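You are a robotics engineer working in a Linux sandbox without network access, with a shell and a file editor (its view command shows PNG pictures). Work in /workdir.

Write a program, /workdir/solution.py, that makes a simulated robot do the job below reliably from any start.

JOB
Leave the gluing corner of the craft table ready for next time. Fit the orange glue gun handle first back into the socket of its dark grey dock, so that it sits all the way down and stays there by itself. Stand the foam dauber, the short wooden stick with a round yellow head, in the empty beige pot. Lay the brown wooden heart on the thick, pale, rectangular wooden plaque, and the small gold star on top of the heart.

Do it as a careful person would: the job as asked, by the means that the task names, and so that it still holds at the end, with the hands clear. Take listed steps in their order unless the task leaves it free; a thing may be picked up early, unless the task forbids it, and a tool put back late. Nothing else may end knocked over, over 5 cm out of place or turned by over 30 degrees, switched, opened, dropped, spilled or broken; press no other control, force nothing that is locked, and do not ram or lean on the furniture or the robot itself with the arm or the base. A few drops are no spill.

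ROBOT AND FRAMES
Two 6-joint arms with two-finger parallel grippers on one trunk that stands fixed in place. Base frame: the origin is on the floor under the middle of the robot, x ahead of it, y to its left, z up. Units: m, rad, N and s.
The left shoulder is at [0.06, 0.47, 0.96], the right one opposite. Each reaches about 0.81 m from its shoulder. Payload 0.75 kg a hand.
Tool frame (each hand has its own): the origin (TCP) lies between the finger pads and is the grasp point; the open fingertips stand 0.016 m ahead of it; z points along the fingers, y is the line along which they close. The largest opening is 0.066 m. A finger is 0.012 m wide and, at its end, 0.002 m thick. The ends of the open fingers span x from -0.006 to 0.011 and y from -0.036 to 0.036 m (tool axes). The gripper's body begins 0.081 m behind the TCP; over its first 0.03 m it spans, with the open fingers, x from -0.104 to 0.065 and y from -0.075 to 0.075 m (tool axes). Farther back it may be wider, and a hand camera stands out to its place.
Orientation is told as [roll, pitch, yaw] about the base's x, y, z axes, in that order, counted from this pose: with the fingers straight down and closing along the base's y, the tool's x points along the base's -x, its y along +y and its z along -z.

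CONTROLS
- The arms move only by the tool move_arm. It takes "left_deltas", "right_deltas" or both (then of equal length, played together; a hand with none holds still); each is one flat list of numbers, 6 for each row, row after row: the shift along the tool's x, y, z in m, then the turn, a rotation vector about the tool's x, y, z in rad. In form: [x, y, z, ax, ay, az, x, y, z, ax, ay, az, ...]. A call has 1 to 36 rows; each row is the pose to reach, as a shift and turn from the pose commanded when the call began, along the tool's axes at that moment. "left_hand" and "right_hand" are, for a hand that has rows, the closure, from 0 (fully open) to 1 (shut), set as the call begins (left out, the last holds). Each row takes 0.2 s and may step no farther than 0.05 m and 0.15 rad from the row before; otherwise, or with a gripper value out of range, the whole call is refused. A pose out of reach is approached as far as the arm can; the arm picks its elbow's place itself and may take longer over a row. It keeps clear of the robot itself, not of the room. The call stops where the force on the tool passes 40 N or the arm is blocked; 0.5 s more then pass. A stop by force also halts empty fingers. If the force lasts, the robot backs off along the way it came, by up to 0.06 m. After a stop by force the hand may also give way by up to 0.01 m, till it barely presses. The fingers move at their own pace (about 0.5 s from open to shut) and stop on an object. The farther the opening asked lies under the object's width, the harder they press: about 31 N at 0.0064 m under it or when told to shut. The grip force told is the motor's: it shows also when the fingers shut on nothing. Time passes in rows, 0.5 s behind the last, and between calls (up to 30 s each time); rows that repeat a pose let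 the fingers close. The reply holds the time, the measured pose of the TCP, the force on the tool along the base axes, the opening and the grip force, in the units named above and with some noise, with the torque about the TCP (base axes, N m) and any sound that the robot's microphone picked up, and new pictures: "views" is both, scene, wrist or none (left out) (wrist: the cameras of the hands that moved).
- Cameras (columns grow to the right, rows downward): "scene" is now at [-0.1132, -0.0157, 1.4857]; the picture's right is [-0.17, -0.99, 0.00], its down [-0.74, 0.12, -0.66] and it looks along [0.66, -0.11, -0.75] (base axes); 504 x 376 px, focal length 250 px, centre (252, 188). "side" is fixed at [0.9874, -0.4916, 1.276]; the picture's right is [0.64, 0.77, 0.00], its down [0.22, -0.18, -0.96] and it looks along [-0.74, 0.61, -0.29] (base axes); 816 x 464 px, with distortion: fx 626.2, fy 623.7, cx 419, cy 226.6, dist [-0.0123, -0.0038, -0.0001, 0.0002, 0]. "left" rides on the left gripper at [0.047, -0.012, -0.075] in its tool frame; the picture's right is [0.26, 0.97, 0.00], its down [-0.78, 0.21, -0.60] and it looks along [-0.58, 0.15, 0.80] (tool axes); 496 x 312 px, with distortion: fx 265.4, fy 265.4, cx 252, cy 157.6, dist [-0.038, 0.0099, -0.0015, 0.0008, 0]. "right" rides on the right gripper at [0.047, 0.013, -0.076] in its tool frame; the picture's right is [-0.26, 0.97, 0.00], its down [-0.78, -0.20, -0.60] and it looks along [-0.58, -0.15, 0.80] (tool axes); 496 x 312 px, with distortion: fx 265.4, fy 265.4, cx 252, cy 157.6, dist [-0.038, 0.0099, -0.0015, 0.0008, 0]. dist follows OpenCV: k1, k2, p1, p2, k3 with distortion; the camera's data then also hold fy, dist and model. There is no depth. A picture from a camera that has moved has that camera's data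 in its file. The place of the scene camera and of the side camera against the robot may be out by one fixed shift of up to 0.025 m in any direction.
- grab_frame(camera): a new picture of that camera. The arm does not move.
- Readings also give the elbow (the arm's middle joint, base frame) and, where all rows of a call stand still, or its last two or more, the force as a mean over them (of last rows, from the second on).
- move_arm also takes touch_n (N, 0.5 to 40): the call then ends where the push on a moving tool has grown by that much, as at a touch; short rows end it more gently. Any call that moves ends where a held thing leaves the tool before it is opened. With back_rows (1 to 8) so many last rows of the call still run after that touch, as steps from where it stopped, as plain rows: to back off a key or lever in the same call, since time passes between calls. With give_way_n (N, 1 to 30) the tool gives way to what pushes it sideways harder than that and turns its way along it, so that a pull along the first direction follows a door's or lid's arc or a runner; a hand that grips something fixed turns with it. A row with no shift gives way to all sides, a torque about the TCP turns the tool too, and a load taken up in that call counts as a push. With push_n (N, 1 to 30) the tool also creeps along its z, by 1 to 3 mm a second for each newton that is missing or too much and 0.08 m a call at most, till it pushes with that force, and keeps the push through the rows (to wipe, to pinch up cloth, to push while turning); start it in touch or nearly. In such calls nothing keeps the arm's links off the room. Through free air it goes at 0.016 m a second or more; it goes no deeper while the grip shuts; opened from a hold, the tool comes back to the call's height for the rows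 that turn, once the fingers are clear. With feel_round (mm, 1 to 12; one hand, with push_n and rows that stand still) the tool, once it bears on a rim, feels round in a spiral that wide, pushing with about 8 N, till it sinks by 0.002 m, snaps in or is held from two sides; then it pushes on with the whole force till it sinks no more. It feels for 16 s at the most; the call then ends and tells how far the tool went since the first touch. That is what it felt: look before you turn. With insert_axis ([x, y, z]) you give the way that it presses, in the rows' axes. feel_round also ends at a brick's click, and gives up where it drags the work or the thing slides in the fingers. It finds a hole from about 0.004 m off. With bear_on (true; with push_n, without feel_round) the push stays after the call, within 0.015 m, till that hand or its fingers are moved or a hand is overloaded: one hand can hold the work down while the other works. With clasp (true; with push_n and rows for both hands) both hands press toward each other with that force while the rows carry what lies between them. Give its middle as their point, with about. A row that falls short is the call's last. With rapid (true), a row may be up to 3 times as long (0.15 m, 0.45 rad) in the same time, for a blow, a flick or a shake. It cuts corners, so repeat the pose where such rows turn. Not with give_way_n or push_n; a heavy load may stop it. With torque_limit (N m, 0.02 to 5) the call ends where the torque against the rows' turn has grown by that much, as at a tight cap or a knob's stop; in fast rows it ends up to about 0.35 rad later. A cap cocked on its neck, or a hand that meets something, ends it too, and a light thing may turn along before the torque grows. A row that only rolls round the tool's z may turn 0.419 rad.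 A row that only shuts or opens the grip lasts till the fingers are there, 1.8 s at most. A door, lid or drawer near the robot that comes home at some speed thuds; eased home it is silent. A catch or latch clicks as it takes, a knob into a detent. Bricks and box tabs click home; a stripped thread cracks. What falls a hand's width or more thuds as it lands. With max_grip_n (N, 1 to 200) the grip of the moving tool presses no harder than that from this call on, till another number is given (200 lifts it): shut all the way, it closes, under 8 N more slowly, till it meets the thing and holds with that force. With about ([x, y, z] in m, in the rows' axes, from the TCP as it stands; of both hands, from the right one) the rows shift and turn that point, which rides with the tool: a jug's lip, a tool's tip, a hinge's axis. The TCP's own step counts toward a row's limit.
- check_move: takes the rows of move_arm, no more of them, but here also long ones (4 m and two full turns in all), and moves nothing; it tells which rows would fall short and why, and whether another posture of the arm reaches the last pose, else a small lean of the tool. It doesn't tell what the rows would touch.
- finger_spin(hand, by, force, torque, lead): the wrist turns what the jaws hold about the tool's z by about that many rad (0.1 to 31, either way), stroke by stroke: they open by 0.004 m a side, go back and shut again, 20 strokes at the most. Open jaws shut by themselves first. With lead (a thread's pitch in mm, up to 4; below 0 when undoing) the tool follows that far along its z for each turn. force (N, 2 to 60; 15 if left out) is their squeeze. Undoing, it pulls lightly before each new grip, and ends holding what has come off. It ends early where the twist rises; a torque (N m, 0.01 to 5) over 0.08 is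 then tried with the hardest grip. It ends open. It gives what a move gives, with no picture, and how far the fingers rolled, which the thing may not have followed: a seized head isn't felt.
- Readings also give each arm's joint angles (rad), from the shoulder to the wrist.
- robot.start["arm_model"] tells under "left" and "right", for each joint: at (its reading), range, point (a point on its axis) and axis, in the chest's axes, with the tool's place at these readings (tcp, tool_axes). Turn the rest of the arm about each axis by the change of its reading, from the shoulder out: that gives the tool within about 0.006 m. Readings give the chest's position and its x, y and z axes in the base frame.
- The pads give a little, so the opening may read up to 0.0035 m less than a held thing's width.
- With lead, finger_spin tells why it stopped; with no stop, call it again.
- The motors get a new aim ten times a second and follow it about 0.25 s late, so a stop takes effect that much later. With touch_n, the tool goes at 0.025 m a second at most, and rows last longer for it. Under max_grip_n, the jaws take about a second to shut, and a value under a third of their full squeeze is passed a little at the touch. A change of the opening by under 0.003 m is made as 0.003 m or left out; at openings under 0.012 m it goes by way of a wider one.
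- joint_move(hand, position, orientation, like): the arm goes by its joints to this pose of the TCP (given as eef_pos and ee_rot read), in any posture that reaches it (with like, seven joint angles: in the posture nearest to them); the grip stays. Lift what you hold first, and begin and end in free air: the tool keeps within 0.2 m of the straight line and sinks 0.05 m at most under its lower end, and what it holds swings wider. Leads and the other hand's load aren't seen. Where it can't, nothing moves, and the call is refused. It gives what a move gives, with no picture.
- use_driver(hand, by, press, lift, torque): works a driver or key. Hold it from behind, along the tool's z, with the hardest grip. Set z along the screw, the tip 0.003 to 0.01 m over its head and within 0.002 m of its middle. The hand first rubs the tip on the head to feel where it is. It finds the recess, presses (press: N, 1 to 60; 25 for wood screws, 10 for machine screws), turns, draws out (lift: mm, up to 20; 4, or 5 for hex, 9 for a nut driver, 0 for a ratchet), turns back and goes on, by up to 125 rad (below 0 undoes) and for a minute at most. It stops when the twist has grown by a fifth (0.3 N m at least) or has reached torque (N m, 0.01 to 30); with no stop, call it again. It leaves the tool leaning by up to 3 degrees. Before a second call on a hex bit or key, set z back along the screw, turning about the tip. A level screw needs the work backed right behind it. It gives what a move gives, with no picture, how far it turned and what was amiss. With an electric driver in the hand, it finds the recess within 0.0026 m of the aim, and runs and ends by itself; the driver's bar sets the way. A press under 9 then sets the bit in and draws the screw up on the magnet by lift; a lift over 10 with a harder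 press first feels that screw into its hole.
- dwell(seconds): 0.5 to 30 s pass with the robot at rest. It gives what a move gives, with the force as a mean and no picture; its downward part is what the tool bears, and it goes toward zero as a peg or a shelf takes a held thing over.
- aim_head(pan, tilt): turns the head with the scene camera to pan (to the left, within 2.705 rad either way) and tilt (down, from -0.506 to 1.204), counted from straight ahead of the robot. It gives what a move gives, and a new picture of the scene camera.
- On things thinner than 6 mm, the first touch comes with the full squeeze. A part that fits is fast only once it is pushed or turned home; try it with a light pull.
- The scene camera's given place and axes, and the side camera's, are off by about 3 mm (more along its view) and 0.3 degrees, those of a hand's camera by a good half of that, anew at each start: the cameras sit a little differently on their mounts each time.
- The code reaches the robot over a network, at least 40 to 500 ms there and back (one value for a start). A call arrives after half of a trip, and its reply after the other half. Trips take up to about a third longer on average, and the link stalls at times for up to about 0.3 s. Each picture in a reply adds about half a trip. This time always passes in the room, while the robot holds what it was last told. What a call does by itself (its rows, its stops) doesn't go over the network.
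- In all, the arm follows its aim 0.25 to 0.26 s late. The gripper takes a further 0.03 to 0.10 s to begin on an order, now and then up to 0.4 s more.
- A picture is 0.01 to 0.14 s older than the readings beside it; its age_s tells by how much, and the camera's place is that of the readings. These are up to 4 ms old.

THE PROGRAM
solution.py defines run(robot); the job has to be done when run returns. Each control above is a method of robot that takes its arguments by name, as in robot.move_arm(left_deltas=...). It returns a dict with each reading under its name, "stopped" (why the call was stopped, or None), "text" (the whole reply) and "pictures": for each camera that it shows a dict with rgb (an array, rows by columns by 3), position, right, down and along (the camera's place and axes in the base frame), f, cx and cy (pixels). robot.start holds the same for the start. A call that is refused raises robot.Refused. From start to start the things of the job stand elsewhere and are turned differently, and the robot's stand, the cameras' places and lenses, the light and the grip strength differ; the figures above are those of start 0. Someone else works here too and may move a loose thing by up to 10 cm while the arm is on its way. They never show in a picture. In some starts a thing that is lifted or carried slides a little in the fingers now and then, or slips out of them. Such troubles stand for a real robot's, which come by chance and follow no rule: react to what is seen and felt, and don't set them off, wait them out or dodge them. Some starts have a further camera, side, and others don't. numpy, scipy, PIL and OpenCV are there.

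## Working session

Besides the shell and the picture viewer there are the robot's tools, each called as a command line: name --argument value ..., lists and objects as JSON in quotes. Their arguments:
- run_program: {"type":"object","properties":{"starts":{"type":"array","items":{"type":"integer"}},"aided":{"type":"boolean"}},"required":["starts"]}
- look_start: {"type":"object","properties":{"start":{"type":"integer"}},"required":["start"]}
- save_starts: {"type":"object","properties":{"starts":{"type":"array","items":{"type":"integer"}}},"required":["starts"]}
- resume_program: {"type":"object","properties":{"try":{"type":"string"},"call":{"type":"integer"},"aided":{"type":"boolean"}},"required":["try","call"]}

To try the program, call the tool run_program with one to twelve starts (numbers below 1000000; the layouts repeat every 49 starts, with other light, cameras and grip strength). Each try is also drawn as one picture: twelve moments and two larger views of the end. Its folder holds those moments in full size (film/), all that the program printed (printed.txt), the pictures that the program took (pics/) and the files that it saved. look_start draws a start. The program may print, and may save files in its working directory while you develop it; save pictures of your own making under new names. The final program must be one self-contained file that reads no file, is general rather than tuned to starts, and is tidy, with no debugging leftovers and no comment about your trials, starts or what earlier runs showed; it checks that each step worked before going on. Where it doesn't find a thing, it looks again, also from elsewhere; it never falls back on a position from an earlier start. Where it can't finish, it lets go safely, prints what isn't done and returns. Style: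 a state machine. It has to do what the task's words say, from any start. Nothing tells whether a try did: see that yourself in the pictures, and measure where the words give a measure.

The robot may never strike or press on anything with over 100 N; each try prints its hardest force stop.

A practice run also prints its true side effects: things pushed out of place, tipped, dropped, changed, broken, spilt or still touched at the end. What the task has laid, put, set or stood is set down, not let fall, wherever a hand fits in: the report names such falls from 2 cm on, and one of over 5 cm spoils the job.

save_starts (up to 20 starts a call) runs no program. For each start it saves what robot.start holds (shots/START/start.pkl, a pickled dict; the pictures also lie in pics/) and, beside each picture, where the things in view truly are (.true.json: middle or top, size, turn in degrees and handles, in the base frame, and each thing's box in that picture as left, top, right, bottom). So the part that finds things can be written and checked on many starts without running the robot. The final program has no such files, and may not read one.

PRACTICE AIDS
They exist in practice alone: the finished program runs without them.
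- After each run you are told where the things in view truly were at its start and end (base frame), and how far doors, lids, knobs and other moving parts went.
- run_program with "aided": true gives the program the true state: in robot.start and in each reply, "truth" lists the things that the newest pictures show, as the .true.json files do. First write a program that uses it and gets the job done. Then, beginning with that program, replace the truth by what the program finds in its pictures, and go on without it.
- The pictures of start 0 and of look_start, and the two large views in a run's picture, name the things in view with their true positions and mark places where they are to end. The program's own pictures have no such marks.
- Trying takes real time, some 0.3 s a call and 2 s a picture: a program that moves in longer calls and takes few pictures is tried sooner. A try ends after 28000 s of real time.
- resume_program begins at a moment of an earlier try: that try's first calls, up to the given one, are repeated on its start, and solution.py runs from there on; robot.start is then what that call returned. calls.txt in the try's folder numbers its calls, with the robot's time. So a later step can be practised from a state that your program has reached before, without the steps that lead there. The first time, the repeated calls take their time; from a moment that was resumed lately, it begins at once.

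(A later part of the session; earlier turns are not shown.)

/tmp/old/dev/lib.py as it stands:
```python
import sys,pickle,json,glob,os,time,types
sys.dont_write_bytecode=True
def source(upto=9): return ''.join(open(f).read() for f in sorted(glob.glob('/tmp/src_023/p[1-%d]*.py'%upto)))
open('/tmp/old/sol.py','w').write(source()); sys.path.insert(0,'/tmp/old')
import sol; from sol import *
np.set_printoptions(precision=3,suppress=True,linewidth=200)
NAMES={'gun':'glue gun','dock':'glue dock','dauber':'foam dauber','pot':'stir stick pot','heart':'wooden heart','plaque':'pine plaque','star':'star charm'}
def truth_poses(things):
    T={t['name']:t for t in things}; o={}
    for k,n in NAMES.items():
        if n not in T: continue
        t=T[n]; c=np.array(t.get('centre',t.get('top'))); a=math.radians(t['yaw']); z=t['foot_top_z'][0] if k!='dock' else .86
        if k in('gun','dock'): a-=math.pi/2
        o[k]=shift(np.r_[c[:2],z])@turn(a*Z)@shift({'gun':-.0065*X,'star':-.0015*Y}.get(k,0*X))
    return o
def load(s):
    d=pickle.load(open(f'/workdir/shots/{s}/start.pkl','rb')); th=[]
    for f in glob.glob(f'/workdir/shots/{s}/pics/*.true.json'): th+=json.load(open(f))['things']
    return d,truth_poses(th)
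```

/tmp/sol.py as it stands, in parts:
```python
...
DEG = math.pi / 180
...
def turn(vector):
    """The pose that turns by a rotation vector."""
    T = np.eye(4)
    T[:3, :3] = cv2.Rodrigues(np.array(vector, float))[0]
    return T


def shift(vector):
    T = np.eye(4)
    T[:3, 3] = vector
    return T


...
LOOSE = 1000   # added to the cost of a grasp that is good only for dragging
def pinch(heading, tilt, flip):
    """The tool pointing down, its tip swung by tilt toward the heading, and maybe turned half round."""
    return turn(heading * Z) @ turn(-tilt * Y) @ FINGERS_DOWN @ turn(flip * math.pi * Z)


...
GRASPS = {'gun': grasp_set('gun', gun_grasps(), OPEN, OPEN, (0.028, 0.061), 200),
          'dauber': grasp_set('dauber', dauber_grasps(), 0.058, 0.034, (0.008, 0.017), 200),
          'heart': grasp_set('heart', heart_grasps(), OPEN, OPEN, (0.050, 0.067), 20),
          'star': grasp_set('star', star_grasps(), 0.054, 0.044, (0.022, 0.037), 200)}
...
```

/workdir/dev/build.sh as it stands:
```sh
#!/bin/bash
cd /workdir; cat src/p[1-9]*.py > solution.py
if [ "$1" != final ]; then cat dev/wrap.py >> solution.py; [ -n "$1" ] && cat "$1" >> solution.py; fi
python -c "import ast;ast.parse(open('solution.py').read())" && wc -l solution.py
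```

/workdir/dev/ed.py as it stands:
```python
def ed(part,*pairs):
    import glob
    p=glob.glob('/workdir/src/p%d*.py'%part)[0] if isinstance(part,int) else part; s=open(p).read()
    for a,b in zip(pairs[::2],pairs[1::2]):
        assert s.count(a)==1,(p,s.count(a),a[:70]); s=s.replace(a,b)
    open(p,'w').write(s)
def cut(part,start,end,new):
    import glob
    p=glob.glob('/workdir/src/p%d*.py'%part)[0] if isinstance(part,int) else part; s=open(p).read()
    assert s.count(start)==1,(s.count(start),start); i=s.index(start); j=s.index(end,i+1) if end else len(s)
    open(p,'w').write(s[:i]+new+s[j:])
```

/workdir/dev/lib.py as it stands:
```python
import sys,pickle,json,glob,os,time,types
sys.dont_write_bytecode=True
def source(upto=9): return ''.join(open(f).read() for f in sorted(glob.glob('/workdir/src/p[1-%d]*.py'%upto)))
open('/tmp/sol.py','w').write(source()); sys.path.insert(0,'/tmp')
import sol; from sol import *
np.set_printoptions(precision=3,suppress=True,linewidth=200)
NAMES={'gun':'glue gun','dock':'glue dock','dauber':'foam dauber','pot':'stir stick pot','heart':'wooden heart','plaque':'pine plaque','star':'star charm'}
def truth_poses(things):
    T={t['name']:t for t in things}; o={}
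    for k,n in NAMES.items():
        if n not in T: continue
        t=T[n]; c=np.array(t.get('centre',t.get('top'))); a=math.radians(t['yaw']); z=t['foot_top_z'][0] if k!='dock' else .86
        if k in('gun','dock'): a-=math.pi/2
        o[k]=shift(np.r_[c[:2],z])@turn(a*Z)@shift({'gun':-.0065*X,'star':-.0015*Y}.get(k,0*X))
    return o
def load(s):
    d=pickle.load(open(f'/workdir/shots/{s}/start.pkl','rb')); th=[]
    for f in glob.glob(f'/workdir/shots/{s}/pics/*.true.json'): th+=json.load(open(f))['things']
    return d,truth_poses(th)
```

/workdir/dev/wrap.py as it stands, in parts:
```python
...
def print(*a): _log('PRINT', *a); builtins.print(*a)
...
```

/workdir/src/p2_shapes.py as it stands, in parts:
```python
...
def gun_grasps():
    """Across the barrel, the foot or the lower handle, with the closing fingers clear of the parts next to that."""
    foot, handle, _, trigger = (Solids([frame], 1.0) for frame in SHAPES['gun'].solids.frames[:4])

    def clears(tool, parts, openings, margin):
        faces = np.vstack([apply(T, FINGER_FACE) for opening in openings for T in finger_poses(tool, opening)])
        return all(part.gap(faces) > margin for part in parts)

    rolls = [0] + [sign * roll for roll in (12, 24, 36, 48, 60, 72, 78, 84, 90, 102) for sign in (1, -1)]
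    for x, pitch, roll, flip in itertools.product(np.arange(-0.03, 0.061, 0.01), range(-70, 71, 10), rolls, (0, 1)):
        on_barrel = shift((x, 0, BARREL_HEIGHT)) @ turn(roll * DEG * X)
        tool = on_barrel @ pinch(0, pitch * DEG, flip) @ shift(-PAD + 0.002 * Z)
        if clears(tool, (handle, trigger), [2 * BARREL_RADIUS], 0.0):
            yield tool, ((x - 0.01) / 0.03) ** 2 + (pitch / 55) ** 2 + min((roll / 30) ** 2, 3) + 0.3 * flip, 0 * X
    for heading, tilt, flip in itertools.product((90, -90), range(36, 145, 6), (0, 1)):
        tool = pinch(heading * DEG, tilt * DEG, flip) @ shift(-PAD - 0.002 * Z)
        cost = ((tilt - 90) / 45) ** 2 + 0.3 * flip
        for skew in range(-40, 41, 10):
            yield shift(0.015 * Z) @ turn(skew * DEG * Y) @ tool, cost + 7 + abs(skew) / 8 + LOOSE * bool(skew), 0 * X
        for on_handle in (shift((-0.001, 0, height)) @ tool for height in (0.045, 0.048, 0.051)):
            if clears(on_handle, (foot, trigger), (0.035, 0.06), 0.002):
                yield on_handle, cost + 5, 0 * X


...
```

```bash
cd /workdir/dev; export PYTHONPATH=.:$PYTHONPATH; ls -la /tmp/bad_*.pkl; python falls.py | tail -42; cat > /tmp/e.py <<'EOF'
from ed import *
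ed(2,"""        for skew in range(-40, 41, 10):
            yield shift(0.015 * Z) @ turn(skew * DEG * Y) @ tool, cost + 7 + abs(skew) / 8 + LOOSE * bool(skew), 0 * X
""","""        for skew, shallow in itertools.product(range(-40, 41, 10), (0, 1)):
            on_foot = shift((0, -0.011 * shallow * np.sign(heading), 0.015)) @ turn(skew * DEG * Y) @ tool
            yield on_foot, cost + 7 + abs(skew) / 8 + 2 * shallow + LOOSE * bool(skew or shallow), 0 * X
""")
EOF
python /tmp/e.py; timeout 300 python plan6.py bad /tmp/c88.pkl; python -c "
from lib import *
g=GRASPS['gun']; print(len(g.poses),(g.costs>LOOSE).sum())
T=pinch(90*DEG,90*DEG,0); print(T[:3,2])"
```

```text
-rw-r--r-- 1 agent agent     3780 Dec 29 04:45 /tmp/bad_0_lie.pkl
-rw-r--r-- 1 agent agent    11580 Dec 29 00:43 /tmp/bad_0_up.pkl
-rw-r--r-- 1 agent agent  5279075 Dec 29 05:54 /tmp/bad_away.pkl
-rw-r--r-- 1 agent agent  2639576 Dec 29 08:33 /tmp/bad_bad.pkl
-rw-r--r-- 1 agent agent 26395179 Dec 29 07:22 /tmp/bad_dauber.pkl
-rw-r--r-- 1 agent agent        5 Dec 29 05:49 /tmp/bad_mid.pkl
-rw-r--r-- 1 agent agent  2640801 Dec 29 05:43 /tmp/bad_rec.pkl
016_start9 real   ( 569  -64 860) yaw   93 at ( 567  -64 893) yaw   93 -> ( 560  -72 875) yaw   94 z [1.  0.1 0. ]
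017_start14 forced ( 568  -67 860) yaw   90 at ( 568  -66 899) yaw   90 -> ( 564  -70 860) yaw   93 z [-0.  0.  1.]
017_start14 forced ( 563  -69 860) yaw   93 at ( 559  -70 894) yaw   93 -> ( 546  -84 875) yaw   82 z [-1.   0.1  0. ]
017_start16 forced ( 439   45 860) yaw  101 at ( 501   91 907) yaw  134 -> ( 444  132 875) yaw   54 z [-0.8  0.6  0. ]
022_start28 real   ( 442 -106 861) yaw  146 at ( 444 -105 896) yaw  146 -> ( 443 -100 860) yaw  140 z [0. 0. 1.]
023_start33 real   ( 440   -3 860) yaw  115 at ( 438   -4 901) yaw  115 -> ( 439   11 880) yaw  100 z [-0.1  0.8  0.6]
024_start39 real   ( 571  -60 860) yaw   90 at ( 508  -31 913) yaw  102 -> ( 558  -52 882) yaw   86 z [0.  0.8 0.6]
025_start60 real   ( 574  -58 860) yaw   90 at ( 573  -57 894) yaw   91 -> ( 572  -72 875) yaw   90 z [1. 0. 0.]
025_start63 real   ( 440  -54 860) yaw  129 at ( 440  -52 895) yaw  129 -> ( 417  -87 889) yaw  109 z [-0.9 -0.3  0.1]
025_start68 real   ( 575  -63 860) yaw   90 at ( 574  -60 895) yaw   90 -> ( 573  -69 860) yaw   90 z [-0.  0.  1.]
025_start69 real   ( 439 -103 860) yaw  144 at ( 452  -95 920) yaw  146 -> ( 432  -25 875) yaw -162 z [-0.3  1.   0. ]
026_start69 forced ( 574 -113 860) yaw   89 at ( 571 -111 898) yaw   90 -> ( 567 -114 860) yaw   80 z [-0. -0.  1.]
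026_start69 forced ( 441 -104 860) yaw  144 at ( 440 -105 897) yaw  143 -> ( 441 -103 860) yaw  140 z [-0.  0.  1.]
026_start70 forced ( 575  -60 860) yaw   90 at ( 508  -38 914) yaw  105 -> ( 625  -38 876) yaw   61 z [ 0.9 -0.5 -0. ]
026_start71 forced ( 540   -5 861) yaw  100 at ( 532   37 932) yaw  110 -> ( 461   20 878) yaw   38 z [-0.6  0.8  0. ]
026_start71 forced ( 489   43 860) yaw -162 at ( 588   69 939) yaw -170 -> ( 472  -71 891) yaw -179 z [ 0. -1.  0.]
026_start71 forced ( 491   -4 860) yaw -145 at ( 488   -2 898) yaw -145 -> ( 488   -2 880) yaw -135 z [-0.6 -0.6  0.6]
026_start72 forced ( 574  -64 860) yaw   90 at ( 463  -52 908) yaw  115 -> ( 546  -39 875) yaw   84 z [ 1.  -0.1  0. ]
026_start73 forced ( 566  -60 860) yaw   89 at ( 472  -57 908) yaw  119 -> ( 544  -56 880) yaw  111 z [0.9 0.4 0. ]
026_start74 forced ( 569  -11 860) yaw   89 at ( 516   -7 915) yaw  100 -> ( 583   -8 875) yaw   96 z [1.  0.1 0. ]
026_start76 forced ( 440   72 861) yaw  105 at ( 558  136 931) yaw  159 -> ( 467   28 897) yaw  132 z [-0.7 -0.7 -0.1]
026_start77 forced ( 567 -111 860) yaw   90 at ( 566 -111 899) yaw   90 -> ( 547 -103 875) yaw   93 z [1.  0.1 0. ]
026_start77 forced ( 465  -78 860) yaw  165 at ( 601   30 925) yaw  178 -> ( 477 -172 883) yaw  106 z [-1.  -0.3  0.1]
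026_start79 forced ( 569 -114 860) yaw   89 at ( 525 -129 915) yaw  111 -> ( 557 -110 880) yaw   86 z [0.  0.8 0.7]
026_start80 forced ( 571  -60 860) yaw   90 at ( 465  -54 909) yaw  115 -> ( 526  -19 875) yaw   75 z [ 1.  -0.3  0. ]
027_start70 forced ( 575  -60 860) yaw   90 at ( 506  -38 912) yaw  105 -> ( 690 -151 881) yaw  121 z [ 0.5 -0.8  0.5]
027_start72 forced ( 574  -64 860) yaw   90 at ( 462  -53 907) yaw  115 -> ( 559  -41 875) yaw   79 z [ 1.  -0.2  0. ]
027_start73 forced ( 566  -60 860) yaw   89 at ( 472  -57 908) yaw  119 -> ( 560  -64 881) yaw  108 z [ 0.9  0.3 -0. ]
027_start74 forced ( 570  -11 860) yaw   89 at ( 440   -4 911) yaw  115 -> ( 482   -4 878) yaw  116 z [0.9 0.4 0. ]
027_start77 forced ( 567 -111 860) yaw   90 at ( 462 -107 909) yaw  135 -> ( 496 -109 880) yaw   85 z [0.1 0.7 0.7]
027_start80 forced ( 571  -60 860) yaw   90 at ( 468  -58 903) yaw  115 -> ( 507  -55 882) yaw  118 z [0.9 0.5 0. ]
028_start82 forced ( 570  -13 860) yaw   90 at ( 494   -5 907) yaw  105 -> ( 560    3 882) yaw   92 z [-0.   0.8  0.6]
028_start83 forced ( 569  -63 860) yaw   89 at ( 506  -58 908) yaw  109 -> ( 592  -58 875) yaw   75 z [ 1.  -0.3  0. ]
028_start84 forced ( 464 -102 860) yaw  160 at ( 466 -103 905) yaw  160 -> ( 452  -88 860) yaw  158 z [ 0. -0.  1.]
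028_start85 forced ( 501 -235 860) yaw   45 at ( 501 -237 896) yaw   45 -> ( 459 -234 880) yaw   -8 z [ 0.8 -0.1  0.6]
028_start85 forced ( 459 -234 880) yaw   -8 at ( 459 -231 929) yaw   -8 -> ( 428 -170 881) yaw  -80 z [1.  0.2 0.1]
028_start85 forced ( 428 -169 881) yaw  -80 at ( 429 -168 928) yaw  -81 -> ( 411 -158 881) yaw  -85 z [1.  0.1 0.1]
028_start86 forced ( 437  -26 861) yaw  116 at ( 504   34 918) yaw  142 -> ( 721 -187 864) yaw    0 z [-0.1  0.1  1. ]
028_start87 forced ( 515  -54 860) yaw  115 at ( 517  -56 902) yaw  115 -> ( 476  -53 875) yaw   62 z [-0.9  0.5  0. ]
028_start88 forced ( 572  -62 860) yaw   90 at ( 571  -60 899) yaw   90 -> ( 602   10 880) yaw   95 z [1.  0.1 0. ]
029_start98 real   ( 465  -28 860) yaw  115 at ( 465  -28 903) yaw  115 -> ( 490  -35 880) yaw  138 z [-0.6  0.6  0.6]
029_start98 real   ( 516  -80 860) yaw  130 at ( 512  -80 900) yaw  129 -> ( 411  -96 875) yaw  124 z [-0.8 -0.6  0. ]
88 lf~ rb L [[-6.0, -2.0, -45.0]] [602.  10.] z [1.   0.08 0.02] dock [621. 100.] 13s
{'lf~ rb L': 1} time [ 2.8 10.7 12.6]
2912 1008
[0. 1. 0.]
```

```bash
cd /workdir/dev; export PYTHONPATH=.:$PYTHONPATH; (R=5 timeout 560 python plan6.py away 22 > /tmp/away.txt 2>&1 &) ; sleep 8; R=6 timeout 550 python plan6.py near 22 > /tmp/near.txt 2>&1; sleep 5; cut -c1-110 /tmp/away.txt /tmp/near.txt
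```

```text
26 rf~ rb>L [[-6.0, 2.0, -15.0], [36.0, -15.0, 101.0, 55]] [ 622. -126.] z [ 0.95 -0.3   0.03] dock [670.  50.
32 rf>L [[34.0, 9.0, 101.0, 55]] [563. -74.] z [ 0.98 -0.21  0.03] dock [620. 100.] 10s
26 rf>L [[34.0, -1.0, 101.0, 55]] [ 574. -102.] z [ 0.95 -0.3   0.03] dock [670.  50.] 10s
2 rf>L [[34.0, -5.0, 98.0, 85]] [561. -78.] z [ 1.   -0.03  0.03] dock [620. 100.] 3s
1 rf>L [[38.0, 1.0, 106.0, 85]] [557. -71.] z [ 0.99 -0.14  0.03] dock [620. 100.] 3s
20 rf>L [[34.0, -5.0, 98.0, 85]] [ 538. -128.] z [1.   0.03 0.03] dock [620.  50.] 4s
11 x [] [594. -27.] z [ 0.83 -0.56  0.03] dock [620. 100.] 10s
27 rf~ rf>L [[0.0, -6.0, 30.0], [38.0, 1.0, 98.0, 85]] [572. -22.] z [ 1.   -0.03  0.03] dock [620. 150.] 13s
11 rf>L [[34.0, -5.0, 98.0, 85]] [541. -73.] z [1.   0.08 0.03] dock [620. 100.] 3s
20 rf>L [[34.0, -5.0, 98.0, 85]] [ 539. -126.] z [0.99 0.14 0.03] dock [620.  50.] 4s
29 rf>L [[36.0, -5.0, 101.0, 55]] [534. -40.] z [ 1.   -0.09  0.03] dock [620. 150.] 5s
12 rb R [] [ 438. -232.] z [ 0.99 -0.14  0.03] dock [ 651. -156.] 3s
39 rf>L [[38.0, 1.0, 106.0, 85]] [543. -45.] z [ 1.   -0.06  0.03] dock [620. 100.] 2s
17 rf>L [[38.0, 1.0, 98.0, 85]] [505. -23.] z [0.97 0.26 0.03] dock [620. 150.] 5s
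21 rf>L [[34.0, 9.0, 101.0, 55]] [538. -54.] z [ 0.98 -0.19  0.03] dock [620. 100.] 3s
17 rb L [] [579.  35.] z [-1.   -0.03  0.03] dock [620. 150.] 2s
21 lb [] [582. -82.] z [-0.98  0.19  0.03] dock [620. 100.] 3s
30 rb>L [[51.0, -6.0, 99.0, 85]] [568. -50.] z [-1.   -0.05  0.03] dock [620.  50.] 7s
28 rb>L [[51.0, -6.0, 99.0, 85]] [564. -95.] z [-1.    0.03  0.03] dock [620.  50.] 9s
7 lb L [] [572. -42.] z [-1.   -0.08  0.03] dock [620. 100.] 4s
28 rb>L [[51.0, -6.0, 99.0, 85]] [558. -85.] z [-0.97  0.23  0.03] dock [620.  50.] 8s
26 lb L [] [ 514. -135.] z [-1.    0.02  0.03] dock [670.  50.] 3s
10 lb L [] [531. -33.] z [-0.99 -0.16  0.03] dock [620. 100.] 3s
1 rb R L [] [575. -48.] z [-0.98 -0.18  0.03] dock [620. 100.] 4s
20 rb R L [] [619. -96.] z [-0.96 -0.28  0.03] dock [620.  50.] 4s
18 lb [] [571.  -2.] z [-0.82  0.57  0.03] dock [620. 200.] 4s
19 lb L [] [612. -78.] z [-1.   -0.01  0.03] dock [620. 100.] 3s
7 rb L [] [572. -14.] z [-1.   -0.    0.03] dock [620. 100.] 2s
28 rf_ rb R L [] [ 556. -101.] z [-1.   -0.05  0.03] dock [620.  50.] 16s
6 lb [] [607. -21.] z [-0.93 -0.36  0.03] dock [620. 100.] 2s
21 lb L [] [572. -12.] z [-1.    0.06  0.03] dock [620. 100.] 4s
37 rb L [] [561. -40.] z [-0.97  0.24  0.03] dock [620. 100.] 3s
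24 lb L [] [572. -10.] z [-0.96 -0.26  0.03] dock [620. 100.] 3s
34 rb>L [[50.0, -1.0, 94.0, 55]] [558. -27.] z [-0.97  0.26  0.03] dock [620. 100.] 4s
24 lb L [] [600. -61.] z [-0.9  -0.42  0.03] dock [620. 100.] 2s
10 lb L [] [547. -27.] z [-0.99 -0.14  0.03] dock [620. 100.] 4s
22 rb>L [[51.0, -6.0, 99.0, 85]] [689. -57.] z [-1.    0.06  0.03] dock [670. 100.] 5s
{'rb L': 3, 'lb': 3, 'rb>L': 5, 'lb L': 8, 'rb R L': 2, 'rf_ rb R L': 1} time [ 2.6  5.2 16. ]
```

```bash
cd /workdir; sleep 60; tail -8 /tmp/away.txt | cut -c1-120; pkill -f plan6.py; dev/build.sh; timeout 400 python dev/fake.py 2 3 2>&1 | tail -4
```

```text
17 rf>L [[38.0, 1.0, 98.0, 85]] [505. -23.] z [0.97 0.26 0.03] dock [620. 150.] 5s
21 rf>L [[34.0, 9.0, 101.0, 55]] [538. -54.] z [ 0.98 -0.19  0.03] dock [620. 100.] 3s
11 rf~ rb L [[0.0, 0.0, -15.0]] [561. -51.] z [ 0.94 -0.34  0.03] dock [620. 100.] 11s
14 rf>L [[34.0, 9.0, 101.0, 55]] [506. -31.] z [ 0.99 -0.13  0.03] dock [620. 100.] 3s
18 lf>R L [[37.0, -2.0, 105.0, 85]] [558.  56.] z [ 0.95 -0.3   0.03] dock [620. 200.] 5s
10 rf>L [[34.0, 9.0, 101.0, 55]] [548. -68.] z [ 0.96 -0.27  0.03] dock [620. 100.] 12s
7 lf_ rb L [] [527. -19.] z [ 0.94 -0.33  0.03] dock [620. 100.] 11s
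17 rf~ rb L [[-6.0, 0.0, -15.0]] [564. -12.] z [ 0.98 -0.21  0.03] dock [620. 150.] 15s
2502 solution.py
The gluing corner is ready.
2 calls 165 pics 63 robot 291s cpu 13s
The gluing corner is ready.
3 calls 139 pics 52 robot 245s cpu 9s
```

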